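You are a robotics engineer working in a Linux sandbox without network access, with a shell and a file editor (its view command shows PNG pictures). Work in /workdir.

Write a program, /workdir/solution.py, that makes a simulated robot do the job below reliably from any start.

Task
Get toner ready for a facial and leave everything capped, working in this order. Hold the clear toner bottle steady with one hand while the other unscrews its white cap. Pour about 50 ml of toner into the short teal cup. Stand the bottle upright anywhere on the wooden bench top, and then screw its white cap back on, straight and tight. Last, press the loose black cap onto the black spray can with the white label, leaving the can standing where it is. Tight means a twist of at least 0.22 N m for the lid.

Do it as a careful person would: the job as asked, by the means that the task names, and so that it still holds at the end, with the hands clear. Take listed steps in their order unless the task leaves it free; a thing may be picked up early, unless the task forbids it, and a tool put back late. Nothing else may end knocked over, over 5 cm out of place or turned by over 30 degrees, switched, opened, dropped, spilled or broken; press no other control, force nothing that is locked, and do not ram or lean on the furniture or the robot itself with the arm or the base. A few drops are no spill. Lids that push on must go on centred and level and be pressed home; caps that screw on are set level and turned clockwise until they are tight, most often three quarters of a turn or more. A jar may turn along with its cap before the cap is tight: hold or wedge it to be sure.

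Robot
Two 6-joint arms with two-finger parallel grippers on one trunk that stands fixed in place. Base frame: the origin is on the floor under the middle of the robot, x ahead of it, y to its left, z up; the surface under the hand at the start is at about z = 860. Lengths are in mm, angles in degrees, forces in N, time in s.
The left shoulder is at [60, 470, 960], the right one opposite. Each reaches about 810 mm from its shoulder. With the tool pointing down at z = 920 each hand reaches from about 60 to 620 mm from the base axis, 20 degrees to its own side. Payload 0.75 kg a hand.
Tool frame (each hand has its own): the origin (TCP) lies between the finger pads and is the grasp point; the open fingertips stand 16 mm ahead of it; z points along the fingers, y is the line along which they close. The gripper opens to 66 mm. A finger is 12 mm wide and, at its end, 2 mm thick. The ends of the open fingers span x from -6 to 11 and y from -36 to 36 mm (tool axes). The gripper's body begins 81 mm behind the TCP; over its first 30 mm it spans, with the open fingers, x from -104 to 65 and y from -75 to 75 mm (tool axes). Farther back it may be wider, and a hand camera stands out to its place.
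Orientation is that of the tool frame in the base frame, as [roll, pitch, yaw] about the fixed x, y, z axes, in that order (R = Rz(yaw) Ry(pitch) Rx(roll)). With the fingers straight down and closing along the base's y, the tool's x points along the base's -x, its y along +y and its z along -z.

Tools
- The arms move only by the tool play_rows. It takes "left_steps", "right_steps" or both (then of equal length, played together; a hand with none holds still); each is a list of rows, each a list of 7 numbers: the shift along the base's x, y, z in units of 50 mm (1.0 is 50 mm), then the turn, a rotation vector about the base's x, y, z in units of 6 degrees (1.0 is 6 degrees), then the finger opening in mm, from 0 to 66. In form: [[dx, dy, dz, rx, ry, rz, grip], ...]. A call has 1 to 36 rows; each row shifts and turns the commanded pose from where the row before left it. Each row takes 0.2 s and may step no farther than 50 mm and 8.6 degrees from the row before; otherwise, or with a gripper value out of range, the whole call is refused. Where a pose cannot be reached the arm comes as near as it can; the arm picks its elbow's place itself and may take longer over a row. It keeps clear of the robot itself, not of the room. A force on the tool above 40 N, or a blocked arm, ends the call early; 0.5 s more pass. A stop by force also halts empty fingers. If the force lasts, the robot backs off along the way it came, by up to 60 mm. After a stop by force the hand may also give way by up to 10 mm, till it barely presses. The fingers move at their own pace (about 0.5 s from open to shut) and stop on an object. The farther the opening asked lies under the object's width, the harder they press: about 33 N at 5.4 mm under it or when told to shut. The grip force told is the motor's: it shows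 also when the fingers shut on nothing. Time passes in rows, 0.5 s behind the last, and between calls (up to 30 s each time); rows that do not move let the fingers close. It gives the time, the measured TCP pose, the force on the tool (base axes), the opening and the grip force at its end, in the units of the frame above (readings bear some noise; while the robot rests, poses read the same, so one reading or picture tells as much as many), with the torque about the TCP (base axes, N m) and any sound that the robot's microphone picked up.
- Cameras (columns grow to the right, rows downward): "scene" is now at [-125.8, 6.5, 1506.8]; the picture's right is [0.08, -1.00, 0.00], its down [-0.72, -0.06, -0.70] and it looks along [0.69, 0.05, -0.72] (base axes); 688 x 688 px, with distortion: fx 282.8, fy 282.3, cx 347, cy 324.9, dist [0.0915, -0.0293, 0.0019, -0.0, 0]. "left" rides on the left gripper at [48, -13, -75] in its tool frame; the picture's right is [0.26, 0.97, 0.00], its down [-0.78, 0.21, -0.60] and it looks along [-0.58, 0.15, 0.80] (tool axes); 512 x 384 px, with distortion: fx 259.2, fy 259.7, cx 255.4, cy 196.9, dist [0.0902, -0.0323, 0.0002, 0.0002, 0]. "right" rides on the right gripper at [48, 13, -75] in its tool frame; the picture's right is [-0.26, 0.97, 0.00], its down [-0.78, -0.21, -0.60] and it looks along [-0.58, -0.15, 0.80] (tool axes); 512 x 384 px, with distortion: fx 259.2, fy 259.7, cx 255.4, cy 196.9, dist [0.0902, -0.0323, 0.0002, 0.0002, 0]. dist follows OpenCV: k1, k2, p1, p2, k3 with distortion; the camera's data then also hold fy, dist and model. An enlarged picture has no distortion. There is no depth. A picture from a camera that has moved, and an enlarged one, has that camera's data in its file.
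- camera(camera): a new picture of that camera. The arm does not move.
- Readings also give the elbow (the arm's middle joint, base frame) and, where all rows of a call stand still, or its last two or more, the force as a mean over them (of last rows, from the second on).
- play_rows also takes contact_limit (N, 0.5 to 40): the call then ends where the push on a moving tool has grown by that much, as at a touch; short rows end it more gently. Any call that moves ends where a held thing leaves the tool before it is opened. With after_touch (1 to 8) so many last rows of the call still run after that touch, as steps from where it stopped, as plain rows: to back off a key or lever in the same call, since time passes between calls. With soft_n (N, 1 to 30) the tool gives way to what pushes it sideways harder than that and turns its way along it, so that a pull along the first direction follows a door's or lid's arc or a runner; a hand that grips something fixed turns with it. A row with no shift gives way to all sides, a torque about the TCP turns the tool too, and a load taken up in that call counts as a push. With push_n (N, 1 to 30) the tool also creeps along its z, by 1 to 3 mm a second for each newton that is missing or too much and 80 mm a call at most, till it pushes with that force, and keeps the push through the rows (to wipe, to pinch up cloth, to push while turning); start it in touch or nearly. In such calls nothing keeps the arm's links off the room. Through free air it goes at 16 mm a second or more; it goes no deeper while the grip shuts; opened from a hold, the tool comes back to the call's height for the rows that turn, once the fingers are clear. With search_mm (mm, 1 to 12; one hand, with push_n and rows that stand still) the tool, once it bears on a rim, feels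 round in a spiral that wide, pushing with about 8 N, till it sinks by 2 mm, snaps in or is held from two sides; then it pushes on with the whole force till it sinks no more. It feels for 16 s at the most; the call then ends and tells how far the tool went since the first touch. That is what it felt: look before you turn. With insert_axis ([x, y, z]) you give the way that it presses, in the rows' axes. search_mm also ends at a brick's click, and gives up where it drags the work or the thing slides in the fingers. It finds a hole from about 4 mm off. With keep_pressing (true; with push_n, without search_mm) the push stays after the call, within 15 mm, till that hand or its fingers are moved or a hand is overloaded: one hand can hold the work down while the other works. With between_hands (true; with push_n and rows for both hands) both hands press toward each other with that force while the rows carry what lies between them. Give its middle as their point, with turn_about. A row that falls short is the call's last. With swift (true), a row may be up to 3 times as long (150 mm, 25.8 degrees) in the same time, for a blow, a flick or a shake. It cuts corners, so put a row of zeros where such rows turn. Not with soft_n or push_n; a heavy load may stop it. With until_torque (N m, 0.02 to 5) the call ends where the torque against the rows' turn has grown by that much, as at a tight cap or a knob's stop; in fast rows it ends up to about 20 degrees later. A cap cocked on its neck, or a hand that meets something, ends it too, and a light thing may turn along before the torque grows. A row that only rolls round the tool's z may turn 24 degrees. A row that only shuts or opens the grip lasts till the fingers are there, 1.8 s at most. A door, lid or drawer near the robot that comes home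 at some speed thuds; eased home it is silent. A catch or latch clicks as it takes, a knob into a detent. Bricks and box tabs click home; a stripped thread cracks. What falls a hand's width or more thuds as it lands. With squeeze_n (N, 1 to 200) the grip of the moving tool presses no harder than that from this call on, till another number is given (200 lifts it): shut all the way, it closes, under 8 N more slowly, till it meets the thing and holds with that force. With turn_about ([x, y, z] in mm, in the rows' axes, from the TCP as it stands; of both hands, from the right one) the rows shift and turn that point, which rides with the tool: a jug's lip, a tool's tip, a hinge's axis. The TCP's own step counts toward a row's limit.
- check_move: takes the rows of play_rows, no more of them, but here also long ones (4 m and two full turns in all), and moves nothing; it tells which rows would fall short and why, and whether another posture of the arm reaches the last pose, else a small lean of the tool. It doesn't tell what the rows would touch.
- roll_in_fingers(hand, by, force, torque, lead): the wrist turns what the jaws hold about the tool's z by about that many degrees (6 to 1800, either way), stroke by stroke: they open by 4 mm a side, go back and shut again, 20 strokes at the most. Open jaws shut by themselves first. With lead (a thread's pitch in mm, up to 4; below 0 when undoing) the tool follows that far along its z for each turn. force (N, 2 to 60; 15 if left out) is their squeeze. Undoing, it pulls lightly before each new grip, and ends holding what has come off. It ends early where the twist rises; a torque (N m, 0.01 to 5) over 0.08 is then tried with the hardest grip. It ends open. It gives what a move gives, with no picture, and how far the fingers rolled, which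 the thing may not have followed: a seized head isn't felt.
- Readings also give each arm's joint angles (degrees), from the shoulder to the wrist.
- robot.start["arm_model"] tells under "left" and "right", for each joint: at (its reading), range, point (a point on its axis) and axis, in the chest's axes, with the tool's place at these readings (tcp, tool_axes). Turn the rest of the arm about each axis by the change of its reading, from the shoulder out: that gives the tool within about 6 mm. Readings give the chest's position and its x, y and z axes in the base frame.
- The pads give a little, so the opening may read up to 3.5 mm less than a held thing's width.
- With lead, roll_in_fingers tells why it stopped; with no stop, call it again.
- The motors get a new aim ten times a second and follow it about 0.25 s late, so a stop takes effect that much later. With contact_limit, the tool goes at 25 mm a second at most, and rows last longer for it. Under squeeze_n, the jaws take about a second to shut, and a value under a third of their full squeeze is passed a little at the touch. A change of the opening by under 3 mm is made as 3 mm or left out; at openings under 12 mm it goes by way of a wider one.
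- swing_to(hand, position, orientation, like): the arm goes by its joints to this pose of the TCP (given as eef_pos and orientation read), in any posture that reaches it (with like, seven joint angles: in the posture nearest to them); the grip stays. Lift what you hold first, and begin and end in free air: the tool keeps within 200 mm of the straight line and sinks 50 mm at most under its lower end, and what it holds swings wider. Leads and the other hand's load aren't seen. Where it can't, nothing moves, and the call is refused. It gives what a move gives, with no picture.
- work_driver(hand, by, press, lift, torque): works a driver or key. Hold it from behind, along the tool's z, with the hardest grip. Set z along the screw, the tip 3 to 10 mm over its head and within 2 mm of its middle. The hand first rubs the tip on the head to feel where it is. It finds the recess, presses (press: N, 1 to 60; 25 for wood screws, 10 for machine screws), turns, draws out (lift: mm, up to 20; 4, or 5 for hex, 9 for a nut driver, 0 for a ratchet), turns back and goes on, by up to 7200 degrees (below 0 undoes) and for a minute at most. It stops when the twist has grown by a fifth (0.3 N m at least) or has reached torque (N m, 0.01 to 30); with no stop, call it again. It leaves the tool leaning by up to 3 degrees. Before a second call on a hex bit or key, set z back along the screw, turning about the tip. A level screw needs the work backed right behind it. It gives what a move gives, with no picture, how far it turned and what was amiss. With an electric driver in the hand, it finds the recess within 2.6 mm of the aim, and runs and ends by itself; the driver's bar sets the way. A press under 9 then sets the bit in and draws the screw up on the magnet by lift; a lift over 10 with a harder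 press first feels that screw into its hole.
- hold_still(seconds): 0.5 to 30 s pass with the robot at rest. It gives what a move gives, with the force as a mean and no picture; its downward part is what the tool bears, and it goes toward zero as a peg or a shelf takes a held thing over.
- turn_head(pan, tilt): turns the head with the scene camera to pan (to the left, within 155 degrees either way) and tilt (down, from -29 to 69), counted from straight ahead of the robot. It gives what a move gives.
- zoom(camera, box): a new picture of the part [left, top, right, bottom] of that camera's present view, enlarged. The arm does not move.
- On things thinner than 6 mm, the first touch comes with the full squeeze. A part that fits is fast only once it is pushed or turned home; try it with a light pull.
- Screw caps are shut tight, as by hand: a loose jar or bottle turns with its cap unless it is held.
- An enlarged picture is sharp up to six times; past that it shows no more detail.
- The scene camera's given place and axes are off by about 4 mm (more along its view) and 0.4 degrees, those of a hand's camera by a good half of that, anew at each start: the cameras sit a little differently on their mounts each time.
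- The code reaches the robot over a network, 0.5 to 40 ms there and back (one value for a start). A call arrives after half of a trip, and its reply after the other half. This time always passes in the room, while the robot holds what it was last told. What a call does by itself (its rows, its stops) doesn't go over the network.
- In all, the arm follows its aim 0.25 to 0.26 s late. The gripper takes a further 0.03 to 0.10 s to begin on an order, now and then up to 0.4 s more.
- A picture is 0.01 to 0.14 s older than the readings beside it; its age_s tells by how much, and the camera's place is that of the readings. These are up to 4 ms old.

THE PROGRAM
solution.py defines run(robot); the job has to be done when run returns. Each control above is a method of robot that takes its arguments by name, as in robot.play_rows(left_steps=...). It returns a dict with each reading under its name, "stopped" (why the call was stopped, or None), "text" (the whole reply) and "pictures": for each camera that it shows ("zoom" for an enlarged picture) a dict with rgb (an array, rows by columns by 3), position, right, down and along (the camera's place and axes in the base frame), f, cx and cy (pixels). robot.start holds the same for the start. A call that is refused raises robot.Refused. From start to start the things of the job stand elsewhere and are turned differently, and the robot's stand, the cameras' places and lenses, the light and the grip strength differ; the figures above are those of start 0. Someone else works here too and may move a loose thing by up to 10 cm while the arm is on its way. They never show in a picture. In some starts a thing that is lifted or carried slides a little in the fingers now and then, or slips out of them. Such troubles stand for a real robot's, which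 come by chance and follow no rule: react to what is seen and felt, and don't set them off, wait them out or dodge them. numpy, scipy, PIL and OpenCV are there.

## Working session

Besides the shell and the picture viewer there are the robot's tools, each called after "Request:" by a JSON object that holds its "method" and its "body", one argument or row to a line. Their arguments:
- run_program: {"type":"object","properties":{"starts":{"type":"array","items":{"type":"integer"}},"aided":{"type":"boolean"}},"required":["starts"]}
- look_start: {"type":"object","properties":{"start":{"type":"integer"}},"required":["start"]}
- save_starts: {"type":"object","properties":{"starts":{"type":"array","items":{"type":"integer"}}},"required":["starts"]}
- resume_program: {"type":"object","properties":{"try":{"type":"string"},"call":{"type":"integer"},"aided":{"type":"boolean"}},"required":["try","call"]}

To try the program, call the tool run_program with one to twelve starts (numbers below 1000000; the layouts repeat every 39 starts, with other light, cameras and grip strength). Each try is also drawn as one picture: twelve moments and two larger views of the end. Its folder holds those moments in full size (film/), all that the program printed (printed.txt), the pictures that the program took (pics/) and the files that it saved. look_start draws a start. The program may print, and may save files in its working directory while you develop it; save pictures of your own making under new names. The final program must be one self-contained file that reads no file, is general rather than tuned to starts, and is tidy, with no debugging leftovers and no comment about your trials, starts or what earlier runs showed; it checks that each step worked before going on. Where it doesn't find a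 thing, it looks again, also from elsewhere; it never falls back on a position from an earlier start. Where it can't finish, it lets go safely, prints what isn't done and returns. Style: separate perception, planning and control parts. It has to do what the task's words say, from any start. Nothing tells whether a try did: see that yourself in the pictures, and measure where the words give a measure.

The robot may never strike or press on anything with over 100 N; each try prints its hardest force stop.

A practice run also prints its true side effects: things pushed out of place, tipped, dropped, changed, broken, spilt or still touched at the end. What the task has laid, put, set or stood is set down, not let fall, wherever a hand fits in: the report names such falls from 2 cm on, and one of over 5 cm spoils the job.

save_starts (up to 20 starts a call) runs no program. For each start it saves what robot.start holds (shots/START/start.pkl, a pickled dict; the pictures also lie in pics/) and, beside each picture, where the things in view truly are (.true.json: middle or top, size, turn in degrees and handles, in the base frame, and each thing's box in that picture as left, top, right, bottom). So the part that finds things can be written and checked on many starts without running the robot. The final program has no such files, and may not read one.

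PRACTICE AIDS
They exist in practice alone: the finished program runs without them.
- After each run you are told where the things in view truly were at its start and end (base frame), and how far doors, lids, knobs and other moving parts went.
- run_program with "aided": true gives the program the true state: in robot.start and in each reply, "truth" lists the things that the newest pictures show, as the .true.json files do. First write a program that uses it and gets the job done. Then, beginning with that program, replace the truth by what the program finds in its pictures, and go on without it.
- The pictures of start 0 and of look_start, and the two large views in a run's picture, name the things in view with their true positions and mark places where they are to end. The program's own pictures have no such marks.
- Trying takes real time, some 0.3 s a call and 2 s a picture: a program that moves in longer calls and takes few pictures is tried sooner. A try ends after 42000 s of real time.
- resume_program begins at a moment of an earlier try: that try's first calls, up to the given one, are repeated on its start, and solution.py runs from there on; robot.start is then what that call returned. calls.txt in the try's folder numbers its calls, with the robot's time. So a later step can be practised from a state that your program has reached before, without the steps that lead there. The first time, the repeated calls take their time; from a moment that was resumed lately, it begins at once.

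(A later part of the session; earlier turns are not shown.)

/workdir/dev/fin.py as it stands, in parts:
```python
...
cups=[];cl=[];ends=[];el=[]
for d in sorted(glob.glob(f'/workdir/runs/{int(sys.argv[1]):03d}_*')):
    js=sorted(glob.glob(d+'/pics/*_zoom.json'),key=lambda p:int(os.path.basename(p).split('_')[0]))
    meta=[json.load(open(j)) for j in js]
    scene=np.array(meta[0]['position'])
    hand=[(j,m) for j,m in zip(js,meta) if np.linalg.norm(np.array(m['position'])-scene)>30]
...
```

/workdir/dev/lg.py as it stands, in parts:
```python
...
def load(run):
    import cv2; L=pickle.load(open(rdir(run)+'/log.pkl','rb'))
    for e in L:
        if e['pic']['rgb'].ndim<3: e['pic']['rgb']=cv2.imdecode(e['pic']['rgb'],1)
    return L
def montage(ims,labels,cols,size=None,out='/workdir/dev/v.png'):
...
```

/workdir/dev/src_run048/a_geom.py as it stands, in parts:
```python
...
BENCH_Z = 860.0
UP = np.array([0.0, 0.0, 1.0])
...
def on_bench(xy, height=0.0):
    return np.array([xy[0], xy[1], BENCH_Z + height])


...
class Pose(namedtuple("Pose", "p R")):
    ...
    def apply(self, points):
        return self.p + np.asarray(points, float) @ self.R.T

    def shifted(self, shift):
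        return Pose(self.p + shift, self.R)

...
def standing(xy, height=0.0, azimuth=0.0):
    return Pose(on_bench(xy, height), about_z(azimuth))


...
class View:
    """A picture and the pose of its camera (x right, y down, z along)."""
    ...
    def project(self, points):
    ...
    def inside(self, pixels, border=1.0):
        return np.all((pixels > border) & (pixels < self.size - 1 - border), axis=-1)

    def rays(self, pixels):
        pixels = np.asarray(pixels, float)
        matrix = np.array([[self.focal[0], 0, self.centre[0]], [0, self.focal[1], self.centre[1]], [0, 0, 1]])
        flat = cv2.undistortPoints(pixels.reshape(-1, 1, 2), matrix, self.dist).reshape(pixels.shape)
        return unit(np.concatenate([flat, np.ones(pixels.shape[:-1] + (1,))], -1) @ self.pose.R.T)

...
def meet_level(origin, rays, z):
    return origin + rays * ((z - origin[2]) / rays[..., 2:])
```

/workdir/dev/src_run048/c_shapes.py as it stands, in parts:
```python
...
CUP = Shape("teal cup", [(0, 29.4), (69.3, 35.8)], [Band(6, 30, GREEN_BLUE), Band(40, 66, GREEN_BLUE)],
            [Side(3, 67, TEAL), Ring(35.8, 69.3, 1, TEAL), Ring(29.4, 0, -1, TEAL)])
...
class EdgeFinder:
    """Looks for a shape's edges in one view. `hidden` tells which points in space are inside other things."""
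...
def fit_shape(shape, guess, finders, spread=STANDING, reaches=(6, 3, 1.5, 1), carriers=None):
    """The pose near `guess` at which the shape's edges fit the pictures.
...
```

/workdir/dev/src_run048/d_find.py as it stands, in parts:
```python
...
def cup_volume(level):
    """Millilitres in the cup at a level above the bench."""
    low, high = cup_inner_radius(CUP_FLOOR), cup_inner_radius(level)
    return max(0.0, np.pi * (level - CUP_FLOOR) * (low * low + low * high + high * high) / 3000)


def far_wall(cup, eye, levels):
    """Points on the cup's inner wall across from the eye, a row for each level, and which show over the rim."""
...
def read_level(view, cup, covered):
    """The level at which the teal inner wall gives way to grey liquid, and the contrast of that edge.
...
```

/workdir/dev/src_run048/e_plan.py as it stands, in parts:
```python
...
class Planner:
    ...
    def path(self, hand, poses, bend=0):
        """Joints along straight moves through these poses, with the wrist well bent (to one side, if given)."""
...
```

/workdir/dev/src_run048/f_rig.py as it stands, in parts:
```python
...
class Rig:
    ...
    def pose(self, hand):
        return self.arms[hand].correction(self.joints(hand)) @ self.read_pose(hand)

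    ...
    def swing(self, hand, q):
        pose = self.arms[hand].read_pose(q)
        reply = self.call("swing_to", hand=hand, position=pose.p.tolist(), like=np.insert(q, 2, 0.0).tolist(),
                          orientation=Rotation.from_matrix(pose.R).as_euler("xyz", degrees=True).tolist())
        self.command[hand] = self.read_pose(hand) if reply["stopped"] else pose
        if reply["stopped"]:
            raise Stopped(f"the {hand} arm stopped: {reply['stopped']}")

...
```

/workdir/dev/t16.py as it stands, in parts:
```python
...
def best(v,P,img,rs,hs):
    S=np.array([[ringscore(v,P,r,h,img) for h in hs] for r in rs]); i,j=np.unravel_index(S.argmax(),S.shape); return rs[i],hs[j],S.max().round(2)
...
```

```bash
cd /workdir/dev; cat > fin2.py <<'E'
"""python3 fin2.py RUN -> v.png (level re-read with overlay), v1.png (bottle at the end)"""
from dv import *
import sys, json, os
from PIL import Image
def view(j):
    m=json.load(open(j)); m['rgb']=np.array(Image.open(j.replace('.json','.png')).convert('RGB')); return View(m)
END=dict(zip(range(3016,3028),[(290,-197),(336,-83),(340,-76),(311,-68),(291,-47),(341,-104),(309,-220),(298,-61),(304,-224),(306,-77),(308,-61),(341,-101)]))
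cups=[];cl=[];ends=[];el=[]
for d in sorted(glob.glob(f'/workdir/runs/{int(sys.argv[1]):03d}_*')):
    n=int(d.split('start')[1])
    js=sorted(glob.glob(d+'/pics/*_zoom.json'),key=lambda p:int(os.path.basename(p).split('_')[0]))
    meta=[json.load(open(j)) for j in js]; scene=np.array(meta[0]['position']); groups=[]
    for j,m in zip(js,meta):
        if np.linalg.norm(np.array(m['position'])-scene)<30: continue
        if groups and np.linalg.norm(np.array(m['position'])-groups[-1][-1][1]['position'])<25: groups[-1].append((j,m))
        else: groups.append([(j,m)])
    v=view(max(groups,key=len)[-1][0])
    c=meet_level(v.pose.p,v.rays([v.size/2])[0],BENCH_Z+35); best=None
    for dz in(-20,0,20):
        f=fit_shape(CUP,standing(c).shifted(dz*v.rays([v.size/2])[0]),[EdgeFinder(v)],(20,20,20,4,4),reaches=(16,8,4,2,1,1))
        if best is None or f.support>best.support: best=f
    cup=best.pose; l,con=read_level(v,cup,25); pts,shown=far_wall(cup,v.pose.p,np.array([l]))
    c=v.project(cup.apply([0,0,58])); s=v.focal[0]/np.linalg.norm(cup.p-v.pose.p); z=150/(48*s); A=np.array([[z,0,150-z*c[0]],[0,z,150-z*c[1]]])
    im=cv2.warpAffine(v.rgb,A,(300,300),flags=cv2.INTER_CUBIC)
    for p in v.project(pts[0][shown[0]])[::4]: cv2.circle(im,tuple(np.round(A@[*p,1]).astype(int).tolist()),1,(255,255,0),-1)
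    cups.append(im); cl.append(f'{n} {cup_volume(l):.0f}ml c{con:.2f} s{best.support:.2f}'); print(cl[-1])
    for j in js[::-1][:6]:
        v=view(j); P=on_bench(END[n],85); px=v.project([P+60*UP,P-85*UP])
        if np.linalg.norm(v.pose.p-scene)<30 and v.inside(px,3).all(): break
    c=v.project(P); s=v.focal[0]/np.linalg.norm(P-v.pose.p); z=150/(85*s); A=np.array([[z,0,150-z*c[0]],[0,z,150-z*c[1]]])
    ends.append(cv2.warpAffine(v.rgb,A,(300,300),flags=cv2.INTER_CUBIC)); el.append(f'{n} pic {os.path.basename(j)[:3]} of {os.path.basename(js[-1])[:3]}')
montage(ends,el,4); os.replace('v.png','v1.png'); montage(cups,cl,4)
E
python3 fin2.py 48 2>&1 | tail -14
```

```text
3016 48ml c0.60 s0.97
3017 48ml c0.57 s0.95
3018 49ml c0.72 s0.99
3019 49ml c0.63 s0.94
3020 48ml c0.59 s0.98
3021 44ml c0.59 s0.98
3022 50ml c0.61 s0.99
3023 50ml c0.57 s0.97
3024 49ml c0.65 s0.97
3025 48ml c0.61 s0.95
3026 48ml c0.71 s0.99
3027 47ml c0.57 s0.98
```

View /workdir/dev/v.png

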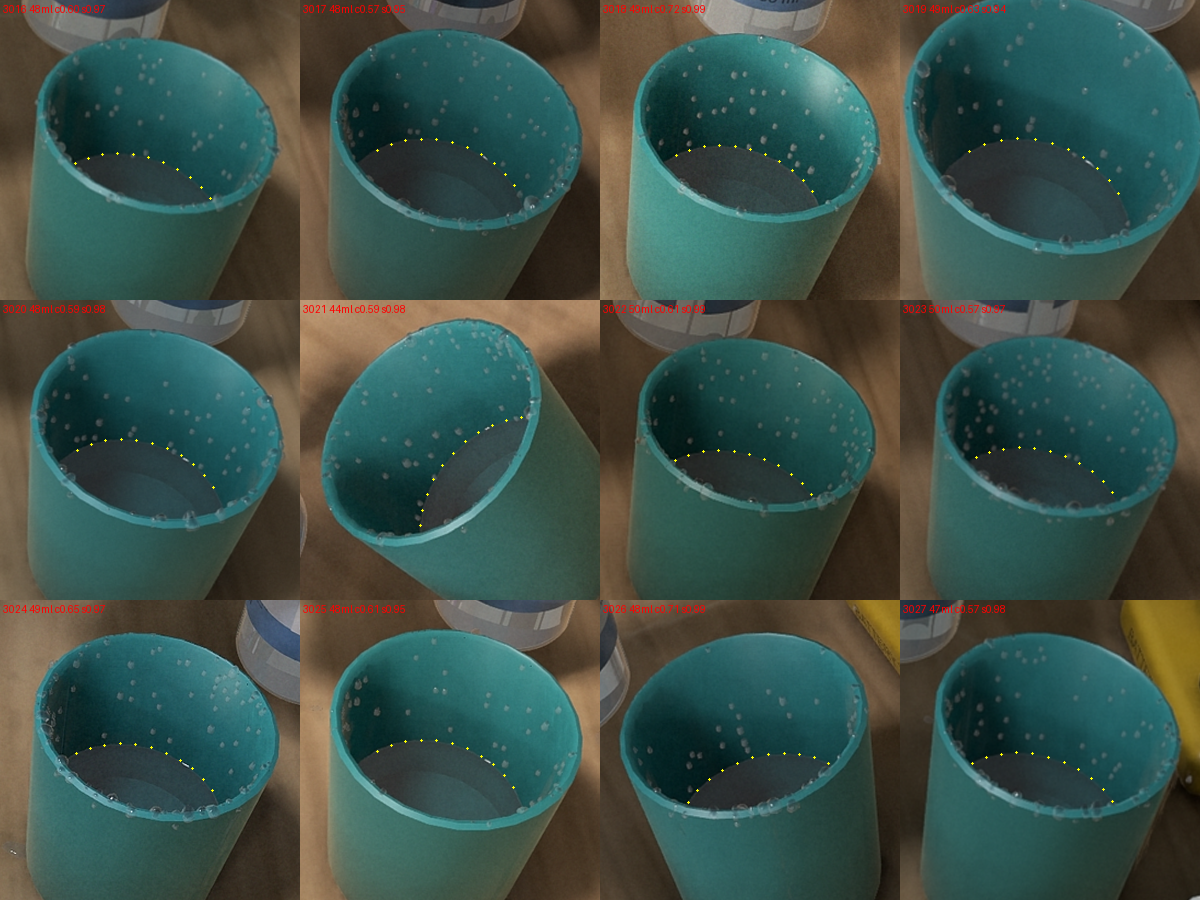

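View /workdir/dev/v1.png

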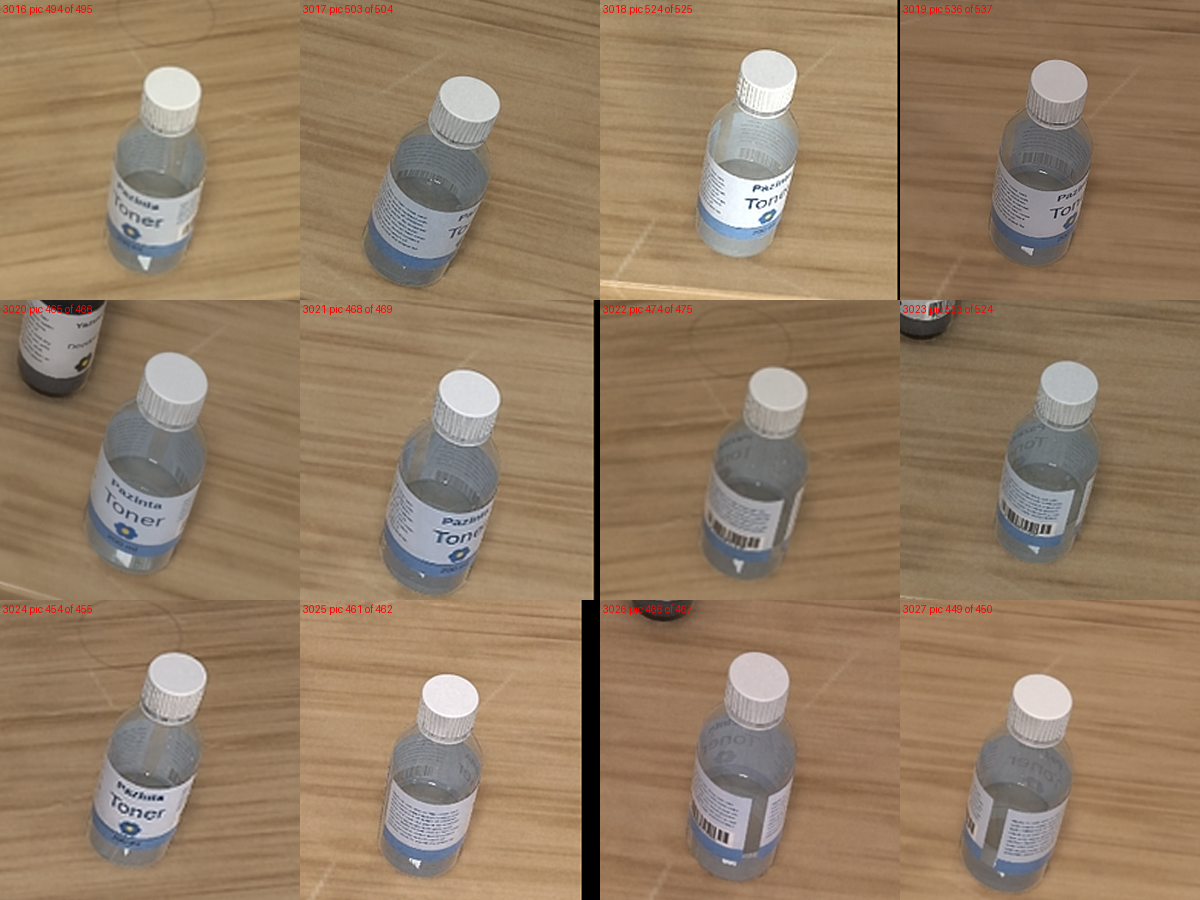

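```bash
cd /workdir/dev; python3 - <<'E'
import glob,itertools,re
for d in sorted(glob.glob('/workdir/runs/048_*'))+['/workdir/runs/047_start2056','/workdir/runs/047_start2060']:
    calls=[l.split() for l in open(d+'/calls.txt') if l.strip()]
    s=' '.join(f"{k[0]}{len(list(g))}" for k,g in itertools.groupby(c[3] for c in calls))
    print(d[-4:],s[-175:])
E
cmp /workdir/solution.py /workdir/runs/048_start3027/solution.py && echo "solution.py = the one that was run"; grep -n -i "start [0-9]\|trial\|debug\|todo\|earlier run" /workdir/solution.py | head; grep -n "print(" /workdir/solution.py | cut -c1-150
```

```text
3016 p1 z1 p1 z1 p1 z1 p1 z1 p1 z1 p1 z1 p1 z1 p1 z1 p1 z1 p1 z1 p1 z1 p2 z1 p2 z1 p4 z1 p3 z8 p4 z2 p1 z2 p11 z3 p3 z3 p4 z2 p17 z2 p14 z2 p38 s1 z6 p1 z2 p4 z3 p3 z2 p5 z2 p26 z2
3017 p1 z1 p1 z1 p1 z1 p1 z1 p1 z1 p1 z1 p1 z1 p1 z1 p1 z1 p1 z1 p1 z1 p2 z1 p1 z1 p3 z2 p3 z8 p12 z2 p1 z2 p7 z3 p4 z3 p2 z2 p13 z2 p15 z2 p45 s1 z6 p2 z2 p8 z2 p4 z2 p6 z2 p14 z2
3018 1 p1 z1 p1 z1 p1 z1 p1 z1 p1 z1 p1 z1 p1 z1 p2 z1 p1 z1 p3 z2 p3 z8 p4 z2 p1 z2 p5 z3 p2 z3 p2 z2 p44 s1 z6 p1 z2 p4 z2 p2 z2 p3 z2 p3 z2 p1 z2 p4 z3 p3 z2 p9 z2 p30 z1 p24 z2
3019 1 p1 z1 p1 z1 p1 z1 p1 z1 p1 z1 p1 z1 p1 z1 p1 z1 p1 z1 p1 z1 p1 z1 p2 z1 p3 z1 p3 z2 p3 z8 p6 z2 p1 z2 p4 z3 p4 z3 p9 z2 p19 z2 p59 s1 p5 s1 z6 p1 z2 p9 z3 p2 z2 p9 z2 p26 z2
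3020  p1 z1 p1 z1 p1 z1 p1 z1 p1 z1 p1 z1 p1 z1 p1 z1 p1 z1 p1 z1 p1 z1 p2 z1 p2 z1 p3 z2 p3 z6 p1 z2 p4 z2 p1 z2 p10 z2 p3 z3 p6 z2 p21 z2 p42 s1 z6 p1 z2 p4 z3 p3 z2 p2 z2 p22 z2
3021 1 p1 z1 p1 z1 p1 z1 p1 z1 p1 z1 p1 z1 p1 z1 p1 z1 p1 z1 p1 z1 p1 z1 p1 z1 p2 z1 p1 z1 p4 z2 p3 z6 p1 z2 p10 z2 p1 z2 p3 z3 p3 z3 p4 z2 p39 s1 z6 p1 z2 p7 z3 p3 z2 p8 z2 p26 z2
3022 z1 p1 z1 p1 z1 p1 z1 p1 z1 p1 z1 p1 z1 p1 z1 p1 z1 p1 z1 p1 z1 p1 z1 p1 z1 p2 z1 p2 z1 p3 z2 p3 z6 p1 z2 p4 z2 p1 z2 p7 z3 p4 z3 p9 z2 p38 s1 z6 p2 z2 p4 z2 p2 z2 p6 z2 p13 z2
3023 1 z1 p1 z1 p1 z1 p1 z1 p1 z1 p1 z1 p1 z1 p1 z1 p1 z1 p1 z1 p1 z1 p1 z1 p2 z1 p2 z1 p3 z2 p3 z8 p12 z2 p1 z2 p11 z2 p3 z3 p9 z2 p21 z2 p45 s1 z6 p1 z2 p11 z3 p3 z2 p1 z2 p27 z2
3024 z1 p1 z1 p1 z1 p1 z1 p1 z1 p1 z1 p1 z1 p1 z1 p1 z1 p1 z1 p1 z1 p1 z1 p1 z1 p2 z1 p2 z1 p4 z1 p3 z6 p1 z2 p4 z2 p1 z2 p4 z3 p2 z3 p9 z2 p37 s1 z6 p2 z2 p4 z2 p3 z2 p2 z2 p27 z2
3025 1 p1 z1 p1 z1 p1 z1 p1 z1 p1 z1 p1 z1 p1 z1 p1 z1 p1 z1 p1 z1 p1 z1 p1 z1 p1 z1 p2 z1 p1 z1 p3 z2 p3 z8 p11 z2 p1 z2 p3 z2 p3 z3 p2 z2 p39 s1 z6 p1 z2 p5 z3 p3 z2 p2 z2 p24 z2
3026 1 p1 z1 p1 z1 p1 z1 p1 z1 p1 z1 p1 z1 p1 z1 p1 z1 p1 z1 p1 z1 p1 z1 p1 z1 p1 z1 p2 z1 s1 z1 p1 z2 p3 z8 p11 z2 p1 z2 p4 z2 p3 z3 p9 z2 p42 s1 z6 p1 z2 p4 z3 p3 z2 p1 z2 p26 z2
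3027 1 p1 z1 p1 z1 p1 z1 p1 z1 p1 z1 p1 z1 p1 z1 p1 z1 p1 z1 p1 z1 p1 z1 p1 z1 p2 z1 p1 z1 p3 z2 p3 z6 p1 z2 p12 z2 p1 z2 p3 z3 p3 z3 p2 z2 p38 s1 z6 p1 z2 p4 z3 p3 z2 p1 z2 p23 z2
2056 1 p1 z1 p1 z1 p1 z1 p1 z1 p1 z1 p2 z1 p2 z1 p3 z2 p3 z6 p1 z2 p12 z2 p1 z2 p4 z3 p3 z3 p2 z2 p37 s1 z6 p1 z2 p4 z3 p2 z2 p1 z2 p28 z1 p30 z1 p27 z1 p30 z1 p30 z1 p30 z1 p27 z2
2060  p1 z1 p1 z1 p1 z1 p1 z1 p1 z1 p1 z1 p1 z1 p1 z1 p1 z1 p1 z1 p2 z1 p2 z1 p3 z2 p3 z6 p1 z2 p8 z2 p1 z2 p3 z3 p3 z3 p2 z2 p18 z2 p9 z2 p38 s1 z6 p1 z2 p11 z3 p3 z2 p9 z2 p19 z2
solution.py = the one that was run
2155:                print(f"{step.__name__}: {trouble}")
2164:                print("Not done: " + "; ".join(name for _, name in steps[index:]) + ".")
2166:        print(f"Done: about {self.poured:.0f} ml of toner are in the cup, and bottle and can are capped.")
```

```bash
cd /workdir/dev; cat > fin3.py <<'E'
"""grip height on the bottle before the pour, seen in the first picture of the cup watch and the last: montage for slides"""
from dv import *
import json, os
from PIL import Image
ims=[];lab=[]
for d in sorted(glob.glob('/workdir/runs/048_*')):
    js=sorted(glob.glob(d+'/pics/*_zoom.json'),key=lambda p:int(os.path.basename(p).split('_')[0]))
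    meta=[json.load(open(j)) for j in js]; scene=np.array(meta[0]['position']); groups=[]
    for i,(j,m) in enumerate(zip(js,meta)):
        if np.linalg.norm(np.array(m['position'])-scene)<30: continue
        if groups and np.linalg.norm(np.array(m['position'])-groups[-1][-1][1]['position'])<25: groups[-1].append((i,m))
        else: groups.append([(i,m)])
    g=max(groups,key=len); inside=[i for i in range(g[0][0],g[-1][0]) if np.linalg.norm(np.array(meta[i]['position'])-scene)<30]
    j=js[inside[-1]]; im=np.array(Image.open(j.replace('.json','.png')).convert('RGB'))
    ims.append(cv2.resize(im,(300,300))); lab.append(d[-4:]+' '+os.path.basename(j)[:3])
montage(ims,lab,4)
E
python3 fin3.py
```

```text
Traceback (most recent call last):
  File "/workdir/dev/fin3.py", line 14, in <module>
    j=js[inside[-1]]; im=np.array(Image.open(j.replace('.json','.png')).convert('RGB'))
         ~~~~~~^^^^
IndexError: list index out of range
```

```bash
cd /workdir/dev; cat > fin3.py <<'E'
"""the steadied bottle at the first look for its cap, and at the last look before the cap goes back on"""
from dv import *
import json, os
from PIL import Image
ims=[];lab=[]
for d in sorted(glob.glob('/workdir/runs/048_*')):
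    calls=[l.split()[3] for l in open(d+'/calls.txt') if l.strip()]
    js=sorted(glob.glob(d+'/pics/*_zoom.json'),key=lambda p:int(os.path.basename(p).split('_')[0]))
    z=[i for i,c in enumerate(calls) if c=='zoom']
    last=max(i for i in range(len(calls)-7) if calls[i]=='swing_to' and calls[i+1:i+7]==['zoom']*6)
    k=max(n for n,i in enumerate(z) if i<last)-1
    im=np.array(Image.open(js[k].replace('.json','.png')).convert('RGB'))
    ims.append(cv2.resize(im,(300,300))); lab.append(d[-4:]+' '+os.path.basename(js[k])[:3])
montage(ims,lab,4)
E
python3 fin3.py
```

```text
(no output)
```

View /workdir/dev/v.png

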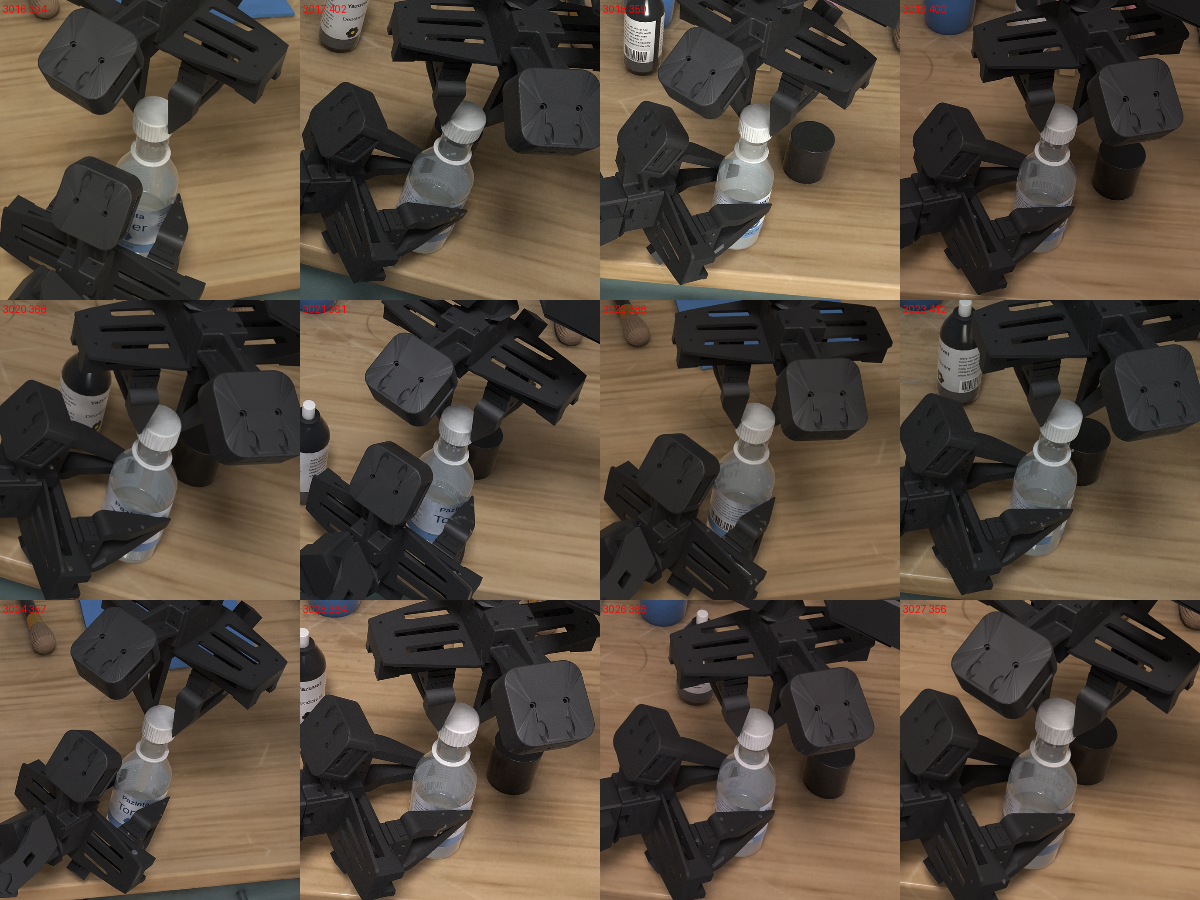

